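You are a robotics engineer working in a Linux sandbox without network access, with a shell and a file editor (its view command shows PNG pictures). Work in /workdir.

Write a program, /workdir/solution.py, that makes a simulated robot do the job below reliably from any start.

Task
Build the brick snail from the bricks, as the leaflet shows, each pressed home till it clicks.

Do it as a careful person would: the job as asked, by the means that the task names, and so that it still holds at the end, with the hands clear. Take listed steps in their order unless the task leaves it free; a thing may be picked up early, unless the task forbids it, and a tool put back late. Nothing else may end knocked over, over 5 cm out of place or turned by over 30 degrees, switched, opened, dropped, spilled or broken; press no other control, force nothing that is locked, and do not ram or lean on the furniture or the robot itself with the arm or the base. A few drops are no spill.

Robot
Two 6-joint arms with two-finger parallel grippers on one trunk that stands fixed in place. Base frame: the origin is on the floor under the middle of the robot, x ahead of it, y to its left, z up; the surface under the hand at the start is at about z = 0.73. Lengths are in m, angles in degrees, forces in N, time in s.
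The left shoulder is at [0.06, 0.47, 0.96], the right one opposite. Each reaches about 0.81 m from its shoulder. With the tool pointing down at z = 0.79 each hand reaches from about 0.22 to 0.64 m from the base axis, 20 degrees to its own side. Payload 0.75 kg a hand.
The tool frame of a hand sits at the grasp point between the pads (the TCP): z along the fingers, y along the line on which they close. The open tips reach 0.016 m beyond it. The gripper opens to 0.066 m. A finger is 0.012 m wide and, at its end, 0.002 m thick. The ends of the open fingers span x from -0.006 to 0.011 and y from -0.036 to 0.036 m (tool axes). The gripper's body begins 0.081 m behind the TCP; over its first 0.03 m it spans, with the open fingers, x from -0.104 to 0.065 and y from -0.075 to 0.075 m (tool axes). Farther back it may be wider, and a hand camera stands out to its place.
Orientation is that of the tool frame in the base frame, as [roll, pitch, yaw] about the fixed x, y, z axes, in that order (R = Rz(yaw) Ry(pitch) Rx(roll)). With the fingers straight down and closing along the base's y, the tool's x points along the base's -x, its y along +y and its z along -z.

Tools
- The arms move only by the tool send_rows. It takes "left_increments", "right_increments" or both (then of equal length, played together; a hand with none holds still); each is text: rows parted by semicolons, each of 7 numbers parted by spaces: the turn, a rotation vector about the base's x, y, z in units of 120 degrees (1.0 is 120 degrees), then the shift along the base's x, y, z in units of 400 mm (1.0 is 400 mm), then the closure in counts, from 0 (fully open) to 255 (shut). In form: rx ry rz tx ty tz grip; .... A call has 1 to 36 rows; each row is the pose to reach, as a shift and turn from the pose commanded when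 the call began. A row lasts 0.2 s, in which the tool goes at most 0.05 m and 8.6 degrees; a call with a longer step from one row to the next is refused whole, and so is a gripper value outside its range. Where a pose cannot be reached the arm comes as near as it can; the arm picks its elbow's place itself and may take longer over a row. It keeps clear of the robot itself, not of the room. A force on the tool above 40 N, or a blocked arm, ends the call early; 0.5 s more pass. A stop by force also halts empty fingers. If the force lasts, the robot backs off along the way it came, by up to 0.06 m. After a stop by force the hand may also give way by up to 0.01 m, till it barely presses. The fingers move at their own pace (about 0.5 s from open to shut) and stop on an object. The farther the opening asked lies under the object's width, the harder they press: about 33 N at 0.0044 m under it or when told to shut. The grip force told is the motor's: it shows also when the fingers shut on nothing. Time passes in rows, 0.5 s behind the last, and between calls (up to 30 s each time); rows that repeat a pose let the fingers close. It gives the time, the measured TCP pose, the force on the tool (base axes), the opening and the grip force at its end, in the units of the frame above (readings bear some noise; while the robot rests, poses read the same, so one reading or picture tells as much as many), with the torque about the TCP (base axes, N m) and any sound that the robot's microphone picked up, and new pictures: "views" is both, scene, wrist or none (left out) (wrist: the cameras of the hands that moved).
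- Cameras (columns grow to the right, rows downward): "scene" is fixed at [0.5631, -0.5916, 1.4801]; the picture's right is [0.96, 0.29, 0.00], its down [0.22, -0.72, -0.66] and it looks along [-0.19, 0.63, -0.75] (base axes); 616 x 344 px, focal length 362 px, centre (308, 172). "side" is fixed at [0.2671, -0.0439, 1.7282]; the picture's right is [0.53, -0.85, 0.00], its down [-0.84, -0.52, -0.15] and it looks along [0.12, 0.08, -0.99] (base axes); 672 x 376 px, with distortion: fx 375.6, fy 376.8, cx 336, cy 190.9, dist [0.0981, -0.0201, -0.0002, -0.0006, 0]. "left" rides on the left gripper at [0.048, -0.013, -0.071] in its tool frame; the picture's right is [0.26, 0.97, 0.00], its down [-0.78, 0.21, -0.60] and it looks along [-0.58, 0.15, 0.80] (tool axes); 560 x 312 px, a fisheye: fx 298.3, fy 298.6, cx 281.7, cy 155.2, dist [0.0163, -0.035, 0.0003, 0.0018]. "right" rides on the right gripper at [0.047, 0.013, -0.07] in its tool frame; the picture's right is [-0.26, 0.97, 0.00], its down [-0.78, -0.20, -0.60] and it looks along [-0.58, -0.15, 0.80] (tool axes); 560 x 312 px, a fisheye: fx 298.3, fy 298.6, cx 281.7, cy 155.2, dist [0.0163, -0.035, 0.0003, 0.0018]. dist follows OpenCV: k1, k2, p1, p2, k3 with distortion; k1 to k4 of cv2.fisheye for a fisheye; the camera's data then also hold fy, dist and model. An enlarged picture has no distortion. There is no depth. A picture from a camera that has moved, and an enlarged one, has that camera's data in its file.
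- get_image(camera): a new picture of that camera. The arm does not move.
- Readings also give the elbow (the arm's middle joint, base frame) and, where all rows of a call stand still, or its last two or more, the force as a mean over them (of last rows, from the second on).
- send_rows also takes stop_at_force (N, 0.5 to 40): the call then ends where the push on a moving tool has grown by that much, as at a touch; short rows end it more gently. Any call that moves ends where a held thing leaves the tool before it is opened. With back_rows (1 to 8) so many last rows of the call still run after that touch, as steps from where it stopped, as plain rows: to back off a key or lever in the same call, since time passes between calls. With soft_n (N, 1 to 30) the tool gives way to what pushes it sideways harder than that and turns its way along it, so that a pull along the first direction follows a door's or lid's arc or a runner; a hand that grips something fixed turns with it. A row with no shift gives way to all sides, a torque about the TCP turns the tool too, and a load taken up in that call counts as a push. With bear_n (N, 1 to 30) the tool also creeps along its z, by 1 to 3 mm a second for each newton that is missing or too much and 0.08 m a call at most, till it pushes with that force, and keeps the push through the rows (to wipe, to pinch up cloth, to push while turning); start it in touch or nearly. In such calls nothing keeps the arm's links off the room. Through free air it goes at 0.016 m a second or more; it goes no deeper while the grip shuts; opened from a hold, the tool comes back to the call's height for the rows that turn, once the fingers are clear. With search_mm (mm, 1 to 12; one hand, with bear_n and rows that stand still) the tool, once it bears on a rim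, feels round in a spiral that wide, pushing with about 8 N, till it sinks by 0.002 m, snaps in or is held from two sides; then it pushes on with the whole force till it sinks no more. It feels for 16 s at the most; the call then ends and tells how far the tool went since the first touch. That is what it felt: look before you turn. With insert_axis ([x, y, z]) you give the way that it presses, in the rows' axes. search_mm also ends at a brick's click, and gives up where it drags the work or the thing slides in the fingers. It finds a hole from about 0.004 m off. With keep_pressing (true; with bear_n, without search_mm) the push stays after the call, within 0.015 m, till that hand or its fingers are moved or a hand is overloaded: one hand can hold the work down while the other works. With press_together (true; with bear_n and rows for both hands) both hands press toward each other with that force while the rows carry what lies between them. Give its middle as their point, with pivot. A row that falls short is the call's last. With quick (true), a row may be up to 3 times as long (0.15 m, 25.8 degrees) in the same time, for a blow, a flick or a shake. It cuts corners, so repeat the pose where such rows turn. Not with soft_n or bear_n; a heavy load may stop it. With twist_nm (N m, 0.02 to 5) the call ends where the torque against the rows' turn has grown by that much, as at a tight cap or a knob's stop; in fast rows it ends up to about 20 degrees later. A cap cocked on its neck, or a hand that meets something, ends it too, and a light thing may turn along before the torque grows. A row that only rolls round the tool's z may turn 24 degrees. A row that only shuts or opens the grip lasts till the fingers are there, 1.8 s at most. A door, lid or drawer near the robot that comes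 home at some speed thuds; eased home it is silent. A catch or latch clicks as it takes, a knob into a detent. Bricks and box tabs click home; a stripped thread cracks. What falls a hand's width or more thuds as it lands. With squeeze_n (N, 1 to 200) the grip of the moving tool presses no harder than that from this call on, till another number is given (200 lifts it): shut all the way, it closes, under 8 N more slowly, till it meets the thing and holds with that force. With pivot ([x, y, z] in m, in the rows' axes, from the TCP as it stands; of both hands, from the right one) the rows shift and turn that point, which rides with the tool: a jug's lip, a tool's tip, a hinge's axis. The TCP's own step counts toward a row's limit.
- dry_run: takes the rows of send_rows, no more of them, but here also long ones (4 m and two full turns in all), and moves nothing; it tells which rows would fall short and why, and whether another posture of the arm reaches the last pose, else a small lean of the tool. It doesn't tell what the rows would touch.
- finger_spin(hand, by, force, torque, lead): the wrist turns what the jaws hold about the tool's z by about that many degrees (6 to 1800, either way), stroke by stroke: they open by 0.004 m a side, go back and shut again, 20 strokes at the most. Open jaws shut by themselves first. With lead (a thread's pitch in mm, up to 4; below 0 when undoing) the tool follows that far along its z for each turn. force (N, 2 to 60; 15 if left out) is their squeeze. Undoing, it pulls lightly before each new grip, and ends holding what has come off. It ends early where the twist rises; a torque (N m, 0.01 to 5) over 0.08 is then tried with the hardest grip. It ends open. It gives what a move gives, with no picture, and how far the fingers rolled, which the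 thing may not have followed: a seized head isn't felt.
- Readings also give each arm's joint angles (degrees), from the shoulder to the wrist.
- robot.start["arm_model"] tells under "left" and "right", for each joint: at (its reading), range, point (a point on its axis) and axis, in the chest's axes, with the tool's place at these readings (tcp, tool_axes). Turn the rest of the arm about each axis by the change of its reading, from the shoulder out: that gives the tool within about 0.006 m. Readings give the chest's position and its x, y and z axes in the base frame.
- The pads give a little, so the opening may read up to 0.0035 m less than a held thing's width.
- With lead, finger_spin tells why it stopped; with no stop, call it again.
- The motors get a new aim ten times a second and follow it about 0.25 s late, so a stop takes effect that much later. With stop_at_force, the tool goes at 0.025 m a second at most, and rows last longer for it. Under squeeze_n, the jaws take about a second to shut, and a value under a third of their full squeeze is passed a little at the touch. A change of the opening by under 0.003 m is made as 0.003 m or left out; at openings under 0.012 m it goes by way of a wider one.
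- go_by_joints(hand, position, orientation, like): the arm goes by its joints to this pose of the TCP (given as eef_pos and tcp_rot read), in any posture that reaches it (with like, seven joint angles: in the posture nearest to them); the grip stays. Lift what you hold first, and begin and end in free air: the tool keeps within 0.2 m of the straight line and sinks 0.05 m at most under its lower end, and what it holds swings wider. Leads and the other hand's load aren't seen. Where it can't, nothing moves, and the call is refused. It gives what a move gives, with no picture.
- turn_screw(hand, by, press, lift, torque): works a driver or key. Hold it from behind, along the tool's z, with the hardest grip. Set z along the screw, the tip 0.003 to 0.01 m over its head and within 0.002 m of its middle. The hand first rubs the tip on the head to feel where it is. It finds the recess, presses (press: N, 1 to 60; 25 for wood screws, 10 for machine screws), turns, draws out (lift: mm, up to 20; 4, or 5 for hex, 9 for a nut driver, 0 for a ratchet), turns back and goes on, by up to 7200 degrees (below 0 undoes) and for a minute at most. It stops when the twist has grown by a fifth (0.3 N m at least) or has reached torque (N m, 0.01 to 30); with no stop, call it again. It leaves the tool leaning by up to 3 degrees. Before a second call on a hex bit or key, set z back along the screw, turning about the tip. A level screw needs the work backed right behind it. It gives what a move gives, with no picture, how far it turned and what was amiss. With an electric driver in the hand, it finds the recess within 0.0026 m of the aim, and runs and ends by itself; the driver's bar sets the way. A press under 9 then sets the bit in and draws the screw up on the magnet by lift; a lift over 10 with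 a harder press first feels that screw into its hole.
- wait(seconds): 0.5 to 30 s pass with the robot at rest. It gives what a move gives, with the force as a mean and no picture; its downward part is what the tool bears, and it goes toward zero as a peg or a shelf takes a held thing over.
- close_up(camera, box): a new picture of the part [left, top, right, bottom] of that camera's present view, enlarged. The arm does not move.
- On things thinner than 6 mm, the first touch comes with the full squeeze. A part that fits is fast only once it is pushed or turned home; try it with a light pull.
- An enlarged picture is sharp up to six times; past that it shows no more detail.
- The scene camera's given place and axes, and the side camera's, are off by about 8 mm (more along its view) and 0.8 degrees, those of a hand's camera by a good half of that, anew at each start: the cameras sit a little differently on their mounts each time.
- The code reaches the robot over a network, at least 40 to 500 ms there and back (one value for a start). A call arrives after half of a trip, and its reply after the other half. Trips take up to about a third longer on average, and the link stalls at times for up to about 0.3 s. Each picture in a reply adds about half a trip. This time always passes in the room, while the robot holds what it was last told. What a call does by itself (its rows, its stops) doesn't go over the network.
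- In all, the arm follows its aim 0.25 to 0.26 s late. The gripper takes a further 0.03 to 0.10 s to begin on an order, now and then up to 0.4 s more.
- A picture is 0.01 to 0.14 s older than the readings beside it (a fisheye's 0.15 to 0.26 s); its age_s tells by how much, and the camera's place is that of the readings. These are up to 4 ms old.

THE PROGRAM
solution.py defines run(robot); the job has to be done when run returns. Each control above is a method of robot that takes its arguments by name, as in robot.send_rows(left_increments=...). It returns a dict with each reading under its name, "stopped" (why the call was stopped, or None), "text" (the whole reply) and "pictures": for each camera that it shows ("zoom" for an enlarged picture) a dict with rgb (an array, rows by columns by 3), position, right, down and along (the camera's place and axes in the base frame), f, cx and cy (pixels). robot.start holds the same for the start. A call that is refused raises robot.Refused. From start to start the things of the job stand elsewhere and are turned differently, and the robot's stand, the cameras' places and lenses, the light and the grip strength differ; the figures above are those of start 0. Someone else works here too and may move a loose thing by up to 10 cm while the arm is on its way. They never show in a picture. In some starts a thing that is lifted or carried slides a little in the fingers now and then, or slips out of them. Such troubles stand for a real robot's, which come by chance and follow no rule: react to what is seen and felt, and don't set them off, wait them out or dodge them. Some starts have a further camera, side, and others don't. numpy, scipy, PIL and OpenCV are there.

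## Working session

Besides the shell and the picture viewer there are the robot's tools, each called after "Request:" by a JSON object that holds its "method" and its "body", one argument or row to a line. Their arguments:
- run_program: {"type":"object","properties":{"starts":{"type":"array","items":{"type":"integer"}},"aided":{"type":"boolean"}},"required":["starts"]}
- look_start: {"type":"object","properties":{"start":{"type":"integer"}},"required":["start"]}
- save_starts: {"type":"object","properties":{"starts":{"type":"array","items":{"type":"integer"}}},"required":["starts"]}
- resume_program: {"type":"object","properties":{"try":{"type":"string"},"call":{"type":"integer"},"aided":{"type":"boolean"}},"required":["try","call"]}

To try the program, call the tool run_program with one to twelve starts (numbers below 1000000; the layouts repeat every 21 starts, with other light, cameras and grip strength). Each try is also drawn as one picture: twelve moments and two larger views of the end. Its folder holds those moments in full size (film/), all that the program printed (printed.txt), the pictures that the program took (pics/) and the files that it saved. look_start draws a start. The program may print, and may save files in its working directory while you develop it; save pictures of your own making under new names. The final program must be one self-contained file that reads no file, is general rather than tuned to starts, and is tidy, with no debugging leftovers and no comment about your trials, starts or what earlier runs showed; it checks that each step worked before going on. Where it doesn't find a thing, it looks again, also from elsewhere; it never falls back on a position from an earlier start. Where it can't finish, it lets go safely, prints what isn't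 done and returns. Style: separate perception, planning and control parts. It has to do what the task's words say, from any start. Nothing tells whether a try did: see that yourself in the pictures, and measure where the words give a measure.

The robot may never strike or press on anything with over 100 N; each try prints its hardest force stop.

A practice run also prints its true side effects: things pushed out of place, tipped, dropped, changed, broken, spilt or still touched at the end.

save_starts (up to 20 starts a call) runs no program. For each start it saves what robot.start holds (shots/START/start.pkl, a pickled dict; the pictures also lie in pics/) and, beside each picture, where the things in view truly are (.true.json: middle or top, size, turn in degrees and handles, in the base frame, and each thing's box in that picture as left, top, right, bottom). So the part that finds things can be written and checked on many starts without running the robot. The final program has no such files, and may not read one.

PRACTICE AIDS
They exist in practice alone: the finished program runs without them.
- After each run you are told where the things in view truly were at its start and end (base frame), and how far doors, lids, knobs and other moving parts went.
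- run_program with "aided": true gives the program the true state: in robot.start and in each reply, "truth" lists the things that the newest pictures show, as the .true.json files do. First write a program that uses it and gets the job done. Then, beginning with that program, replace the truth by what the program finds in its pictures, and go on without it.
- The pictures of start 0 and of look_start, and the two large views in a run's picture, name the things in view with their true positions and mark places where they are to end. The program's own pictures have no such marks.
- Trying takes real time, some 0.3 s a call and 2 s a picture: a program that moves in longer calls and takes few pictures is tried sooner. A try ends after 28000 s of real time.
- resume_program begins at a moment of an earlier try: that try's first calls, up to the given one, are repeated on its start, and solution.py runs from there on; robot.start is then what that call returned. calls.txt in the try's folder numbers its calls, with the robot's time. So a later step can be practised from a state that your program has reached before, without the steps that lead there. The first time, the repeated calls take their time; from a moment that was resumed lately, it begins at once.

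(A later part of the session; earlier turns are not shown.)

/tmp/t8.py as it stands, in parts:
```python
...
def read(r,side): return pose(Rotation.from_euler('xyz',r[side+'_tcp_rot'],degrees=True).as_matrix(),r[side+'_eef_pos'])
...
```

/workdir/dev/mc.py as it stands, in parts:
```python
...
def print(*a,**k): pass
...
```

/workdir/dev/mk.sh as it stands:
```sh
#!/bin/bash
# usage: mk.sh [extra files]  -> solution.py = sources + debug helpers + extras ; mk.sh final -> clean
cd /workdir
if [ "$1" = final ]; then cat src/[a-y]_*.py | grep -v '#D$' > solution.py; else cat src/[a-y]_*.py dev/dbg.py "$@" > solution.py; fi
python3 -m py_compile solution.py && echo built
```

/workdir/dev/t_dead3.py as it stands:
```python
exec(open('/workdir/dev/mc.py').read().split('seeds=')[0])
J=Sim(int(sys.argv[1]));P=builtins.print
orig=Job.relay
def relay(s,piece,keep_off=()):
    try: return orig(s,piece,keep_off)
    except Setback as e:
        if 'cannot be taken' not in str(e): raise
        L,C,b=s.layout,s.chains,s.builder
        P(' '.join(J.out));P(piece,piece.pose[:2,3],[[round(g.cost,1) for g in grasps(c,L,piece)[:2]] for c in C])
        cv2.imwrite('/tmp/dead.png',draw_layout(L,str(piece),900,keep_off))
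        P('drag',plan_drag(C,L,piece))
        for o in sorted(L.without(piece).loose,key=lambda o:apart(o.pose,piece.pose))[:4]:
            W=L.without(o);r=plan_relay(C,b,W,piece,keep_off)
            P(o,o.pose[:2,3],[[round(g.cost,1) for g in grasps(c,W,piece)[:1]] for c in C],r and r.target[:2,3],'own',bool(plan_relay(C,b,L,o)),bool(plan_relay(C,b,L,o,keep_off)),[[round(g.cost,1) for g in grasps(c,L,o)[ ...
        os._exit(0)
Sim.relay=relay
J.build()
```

View /tmp/mc_274.png

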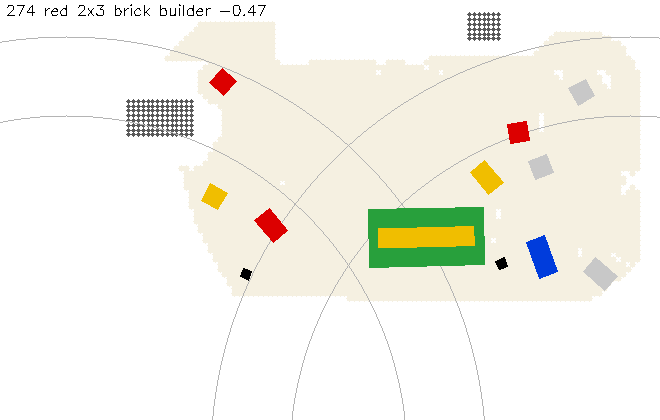

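```bash
cd /workdir && pkill -f dev/mc.py; export OMP_NUM_THREADS=1 OPENBLAS_NUM_THREADS=1; python3 dev/mc.py 315 316 2>&1 | cut -c1-500; python3 -u dev/t_dead3.py 315
```

```text
ok   315 0 SR rR SR PR . rL . <moved slope> . rL . <moved plate> SR PR(4) <moved plate> SR PR(4) . rL . drag rR . . rL . . rL . rL . rL . rL . 14s
```

```bash
cd /workdir && export OMP_NUM_THREADS=1 OPENBLAS_NUM_THREADS=1; nohup nice -n 19 python3 dev/mc.py 400 560 > /tmp/mc_d.txt 2>&1 & 
cd /workdir; export OMP_NUM_THREADS=1 OPENBLAS_NUM_THREADS=1; nohup nice -n 19 python3 dev/mc.py 560 720 > /tmp/mc_e.txt 2>&1 &
cd /workdir; cat src/a_geometry.py src/b_shapes.py | grep -v '#D$'
```

```text
"""Builds the brick snail of the leaflet with two soft arms, guided by the hand cameras."""
import copy
import itertools
from collections import Counter, namedtuple
from contextlib import suppress
from dataclasses import dataclass
from functools import cached_property

import cv2
import numpy as np
from scipy.optimize import linear_sum_assignment
from scipy.spatial import ConvexHull
from scipy.spatial.transform import Rotation

cv2.setNumThreads(1)

# ======================================================================================
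# Geometry. Poses are 4x4 matrices; lengths are in metres, angles in radians.
# ======================================================================================

MM = 0.001
DEG = np.pi / 180
UP = np.array([0.0, 0.0, 1.0])
TABLE = 0.73


def pose(rotation=None, place=(0, 0, 0)):
    out = np.eye(4)
    if rotation is not None:
        out[:3, :3] = rotation
    out[:3, 3] = place
    return out


def turn(vector):
    return cv2.Rodrigues(np.array(vector, float))[0]


def turn_vector(rotation):
    return Rotation.from_matrix(rotation[:3, :3]).as_rotvec()


def shift(x=0.0, y=0.0, z=0.0):
    return pose(None, (x, y, z))


def flat_pose(x, y, z, yaw):
    return pose(turn(UP * yaw), (x, y, z))


def levelled(frame, z=TABLE):
    return flat_pose(frame[0, 3], frame[1, 3], z, yaw_of(frame))


def raised(frame, by):
    return shift(z=by) @ frame


def inverse(frame):
    rotation = frame[:3, :3].T
    return pose(rotation, -rotation @ frame[:3, 3])


def apply(frame, points):
    return np.asarray(points) @ frame[:3, :3].T + frame[:3, 3]


def nudged(frame, step):
    """The frame after a shift and a turn about its own origin, both in the outer axes."""
    return pose(turn(step[3:]) @ frame[:3, :3], frame[:3, 3] + step[:3])


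def difference(goal, frame):
    """The step for which nudged(frame, step) is goal."""
    return np.r_[goal[:3, 3] - frame[:3, 3], turn_vector(goal[:3, :3] @ frame[:3, :3].T)]


def yaw_of(frame):
    return np.arctan2(frame[1, 0] - frame[0, 1], frame[0, 0] + frame[1, 1])


def tilt_of(frame):
    return np.arccos(np.clip(frame[2, 2], -1, 1))


def toppled(frame):
    return tilt_of(frame) > 40 * DEG


def apart(a, b):
    """The level distance between two poses."""
    return norm(a[:2, 3] - b[:2, 3])


def wrap(angle, period=2 * np.pi):
    return (angle + period / 2) % period - period / 2


def norm(vector):
    return float(np.linalg.norm(vector))


def unit(vectors):
    return vectors / (np.linalg.norm(vectors, axis=-1, keepdims=True) + 1e-12)


def covariance(across, upward, tilt, yaw):
    return np.diag(np.array([across, across, upward, tilt, tilt, yaw]) ** 2)


def box_corners(low, high):
    return np.array(list(itertools.product(*zip(low, high))), float)


# ======================================================================================
# The parts. A part's frame is in the middle of its underside, x along it, z up.
# ======================================================================================

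PITCH = 16 * MM
BRICK_HEIGHT = 19.2 * MM
PLATE_HEIGHT = 6.4 * MM
STUD_HEIGHT = 4.4 * MM
STUD_INNER, STUD_OUTER = 2.95 * MM, 4.6 * MM
TUBE_INNER, TUBE_OUTER = 4.9 * MM, 6.7 * MM
WALL = 3.1 * MM
SLOPE_LIP = 7.4 * MM
SEAM = 0.2 * MM
BEVEL = 0.15 * MM


def rim(points, outward, facing, polarity):
    """Edge points of a flat rim. If that faces up, it is lighter outside (polarity 1) or inside (-1) of the edge."""
    return [(point, np.cross(facing, way), facing, facing, polarity) for point, way in zip(points, outward)]


def ring(centre, radius, facing, polarity, count=16):
    angles = 2 * np.pi * (np.arange(count) + 0.5) / count
    outward = np.c_[np.cos(angles), np.sin(angles), np.zeros(count)]
    return rim(centre + radius * outward, outward, facing, polarity)


class Shape:
    """A convex body with rims on its faces, and points along the edges that show."""

    def __init__(self, corners, rims, spacing=2.5 * MM):
        self.corners = np.array(corners, float)
        self.planes = self._planes()
        rows = self._body_edges(spacing) + rims
        self.point, self.along, self.face_a, self.face_b, self.polarity = map(np.array, zip(*rows))
        self.on_rim = self.polarity != 0
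        # Creases too blunt to show count only where they form the outline.
        self.sharp = self.on_rim | ((self.face_a * self.face_b).sum(1) < 0.8)

    def _planes(self):
        planes = []
        for plane in ConvexHull(self.corners).equations:
            if not any(np.allclose(plane, other, atol=1e-6) for other in planes):
                planes.append(plane)
        return np.array(planes)

    def _body_edges(self, spacing):
        on_plane = np.abs(self.corners @ self.planes[:, :3].T + self.planes[:, 3]) < 1e-6
        rows = []
        for i, j in itertools.combinations(range(len(self.corners)), 2):
            faces = self.planes[on_plane[i] & on_plane[j], :3]
            if len(faces) == 2:
                start, span = self.corners[i], self.corners[j] - self.corners[i]
                count = max(1, round(norm(span) / spacing))
                rows += [(start + span * (k + 0.5) / count, unit(span), *faces, 0) for k in range(count)]
        return rows

    def facing(self, eye):
        """Which edge points face an eye at this place, given in the shape's frame. Rims seen edge-on do not."""
        sight = unit(eye - self.point)
        a, b = ((sight * face).sum(1) > 0.3 * self.on_rim for face in (self.face_a, self.face_b))
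        return np.where(self.sharp, a | b, a ^ b)

    def depth(self, points):
        """How far inside the body these points lie, given in its frame."""
        return -(points @ self.planes[:, :3].T + self.planes[:, 3]).max(1)

    def hides(self, eye, points, margin=0.0):
        """Which points lie behind the body as seen from the eye; all in the shape's frame."""
        gap = self.planes[:, :3] @ eye + self.planes[:, 3] - margin
        rate = (points - eye) @ self.planes[:, :3].T
        reach = -gap / np.where(np.abs(rate) < 1e-12, 1e-12, rate)
        enters = np.where(rate < 0, reach, 0).max(1)
        leaves = np.where(rate >= 0, reach, 1).min(1)
        return enters < np.minimum(leaves, 1)


class Kind(Shape):
    """One kind of part. Turned by a multiple of `symmetry` about z it looks the same."""

    def __init__(self, form, columns, rows=2, height=BRICK_HEIGHT):
        self.form, self.columns, self.height = form, columns, height
        self.half = np.array([columns, rows]) * PITCH / 2 - SEAM
        x, y = self.half
        grid = [(PITCH * (i - (columns - 1) / 2), PITCH * (j - (rows - 1) / 2), height + STUD_HEIGHT)
                for i in range(columns) for j in range(rows)]
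        self.sockets = np.array(grid) * (1, 1, 0)
        corners = box_corners((-x, -y, 0), (x, y, height))
        self.symmetry = np.pi / 2 if columns == rows else np.pi
        if form == "slope":
            outline = [(x, 0), (-x, 0), (-x, height), (0, height), (x, SLOPE_LIP)]
            corners = [(u, side, z) for u, z in outline for side in (-y, y)]
            grid = [stud for stud in grid if stud[0] < 0]
            self.symmetry = 2 * np.pi
        elif form == "round":
            angles = np.arange(20) * np.pi / 10
            corners = [((x - BEVEL) * np.cos(a), (x - BEVEL) * np.sin(a), z) for a in angles for z in (0, height)]
            self.symmetry = 0
        self.studs, self.core = np.array(grid), UP * height / 2
        super().__init__(corners, self._stud_rims() + self._underside())
        self.alone = [(self, np.eye(4))]
        self.outline = np.r_[self.corners, self.point]

    def _stud_rims(self):
        count = 8 if self.form == "plate" else 16
        return [row for stud in self.studs
                for row in ring(stud, STUD_INNER, UP, 1, count) + ring(stud, STUD_OUTER, UP, -1, count)]

    def _underside(self):
        if self.form == "plate":
            return []
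        if self.form == "round":
            return ring(np.zeros(3), STUD_OUTER, -UP, 1)
        rows, inner = [], np.r_[self.half - WALL, 0]
        for outward in np.array([(1, 0, 0), (-1, 0, 0), (0, 1, 0), (0, -1, 0)]):
            end = np.cross(UP, outward) * inner
            count = round(norm(end) / (1.25 * MM))
            rows += rim(outward * inner + np.linspace(-0.9 * end, 0.9 * end, count), [outward] * count, -UP, 1)
        for x in (np.arange(1, self.columns) - self.columns / 2) * PITCH:
            rows += ring((x, 0, 0), TUBE_INNER, -UP, 1) + ring((x, 0, 0), TUBE_OUTER, -UP, -1)
        return rows

    def twins(self, steps=12):
        """The turns that leave the part looking the same."""
        return [flat_pose(0, 0, 0, yaw) for yaw in np.arange(0, 2 * np.pi - 1e-6, self.symmetry or 2 * np.pi / steps)]

    def resting(self, rotation):
        """The pose in which the part, so turned, stands on the plane z = 0 with its middle over the origin."""
        points = self.outline @ rotation.T
        low, high = points.min(0), points.max(0)
        return pose(rotation, (*-(low + high)[:2] / 2, -low[2]))

    def settled(self, frame):
        """The pose in which the part comes to rest when it is dropped on the table from this one."""
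        face = min(self.planes[:, :3] @ frame[:3, :3].T, key=lambda normal: normal[2])
        axis, points = np.cross(UP, face), apply(frame, self.outline)
        rest = self.resting(turn(unit(axis) * np.arctan2(norm(axis), -face[2])) @ frame[:3, :3])
        return shift(*(points.min(0) + points.max(0))[:2] / 2, TABLE) @ rest

    def rests(self):
        """The poses in which a brick can come to lie on the plane z = 0."""
        others = [(-90, 0), (0, -90), (0, 140)] if self.form == "slope" else [(180, 0)] + [(0, 90)] * (self.columns > 2)
        return [self.resting(turn((x * DEG, y * DEG, 0))) for x, y in [(0, 0), (90, 0)] + others]


PLATE = Kind("plate", 12, 6, PLATE_HEIGHT)
TWO, THREE, FOUR = Kind("brick", 2), Kind("brick", 3), Kind("brick", 4)
SLOPE = Kind("slope", 2)
ROUND = Kind("round", 1, 1)


@dataclass(eq=False)
class Piece:
    colour: str
    kind: Kind
    pose: np.ndarray

    def matches(self, other):
        return self.colour == other.colour and self.kind is other.kind

    @property
    def astray(self):
        """Whether it lies in any other way than upright on the table."""
        return not np.allclose(self.pose[2], (0, 0, 1, TABLE), atol=1e-4)

    @property
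    def on_the_table(self):
        return np.allclose(self.pose, self.kind.settled(self.pose), atol=1e-5)

    def __str__(self):
        size = "" if self.kind in (ROUND, PLATE) else f"2x{self.kind.columns} "
        return f"{self.colour} {size}{self.kind.form}"


def seat(colour, kind, layer, column, row=2.5, yaw=0.0):
    """A brick's place in the plate's frame; `column` is the first one that it covers."""
    x, y = (column + (kind.columns - 1) / 2 - 5.5) * PITCH, (row - 2.5) * PITCH
    return Piece(colour, kind, flat_pose(x, y, PLATE_HEIGHT + layer * BRICK_HEIGHT, yaw))


# The leaflet's steps 2 to 7, one to a line. Step 1 is the bare plate.
LEAFLET = [
    seat("yellow", FOUR, 0, 7), seat("yellow", FOUR, 0, 3), seat("yellow", SLOPE, 0, 1, yaw=np.pi),
    seat("red", THREE, 1, 2), seat("white", THREE, 1, 5), seat("yellow", TWO, 1, 9),
    seat("blue", FOUR, 2, 4), seat("white", TWO, 2, 2),
    seat("red", SLOPE, 3, 2, yaw=np.pi), seat("white", TWO, 3, 4), seat("red", SLOPE, 3, 6),
    seat("yellow", THREE, 2, 9),
    seat("black", ROUND, 3, 11, row=2), seat("black", ROUND, 3, 11, row=3),
]


def footing(place):
    """The middle of the studs that a brick of the leaflet stands on, in the plate's frame."""
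    studs = np.concatenate([PLATE.studs] + [apply(other.pose, other.kind.studs) for other in LEAFLET])
    sockets = apply(place.pose, place.kind.sockets)
    filled = np.linalg.norm(sockets[:, None] + UP * STUD_HEIGHT - studs, axis=2).min(1) < 1 * MM
    return sockets[filled].mean(0)
```

```bash
cd /workdir && dev/mk.sh final && cp -r src /tmp/src_054 && cp solution.py /tmp/final_054.py && wc -l solution.py && awk 'length>120' solution.py | wc -l; grep -n "log(\|save(\|#D\|open(\|pickle\|truth\|checkpoint\|draw" solution.py | grep -v "np.log(" | head; python3 - <<'EOF'
import ast,builtins,collections
src=open('/workdir/solution.py').read();t=ast.parse(src)
defs=collections.Counter();uses=collections.Counter()
for n in ast.walk(t):
    if isinstance(n,(ast.FunctionDef,ast.ClassDef)): defs[n.name]+=1
    elif isinstance(n,ast.Name): (defs if isinstance(n.ctx,ast.Store) else uses)[n.id]+=1
    elif isinstance(n,ast.Attribute): (defs if isinstance(n.ctx,ast.Store) else uses)[n.attr]+=1
    elif isinstance(n,ast.arg): defs[n.arg]+=1
    elif isinstance(n,ast.alias): defs[n.asname or n.name]+=1
    elif isinstance(n,ast.ExceptHandler) and n.name: defs[n.name]+=1
print('unused',[k for k in defs if k not in uses and not k.startswith('__')])
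print('undefined',sorted({n.id for n in ast.walk(t) if isinstance(n,ast.Name) and n.id not in defs and not hasattr(builtins,n.id)}))
EOF
grep -n "#" solution.py | grep -v "# ====" | cut -c1-150
```

```text
built
2617 solution.py
0
340:    def log(self):
1513:    """How a brick that cannot be gripped where it lies is best drawn over the table by the finger ends, or None."""
1550:    """The bricks that the plate would come too near. Those that it draws away from don't count."""
2118:        """Opens a little, so as not to touch anything else, and draws the fingers out upward."""
2160:        """Rests the shut fingers lightly on a brick and draws it over the table."""
2591:    def withdraw(self):
2596:                print(f"Setback in withdrawing: {trouble}.")
2616:    job.withdraw()
unused ['run', '_']
undefined []
18:# Geometry. Poses are 4x4 matrices; lengths are in metres, angles in radians.
116:# The parts. A part's frame is in the middle of its underside, x along it, z up.
151:        # Creases too blunt to show count only where they form the outline.
295:# The leaflet's steps 2 to 7, one to a line. Step 1 is the bare plate.
315:# Perception: fitting a known shape to the edges in a picture.
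555:# Perception: the hand in its own camera.
668:# Perception: finding the plate, the bricks and the free table in a view from above.
678:# Middles and half sizes of the room kept round the box and round the sticker that juts out over its near edge.
1054:# Planning: the arm's kinematics.
1127:# Planning: grasps, free spots and the plate's place.
1664:# Control: one arm, its gripper and its camera.
1925:# Control: taking, carrying and setting bricks.
2322:# Control: the job.
2326:# A fit or a plan that breaks down on a poor picture is dealt with like any other setback.
```

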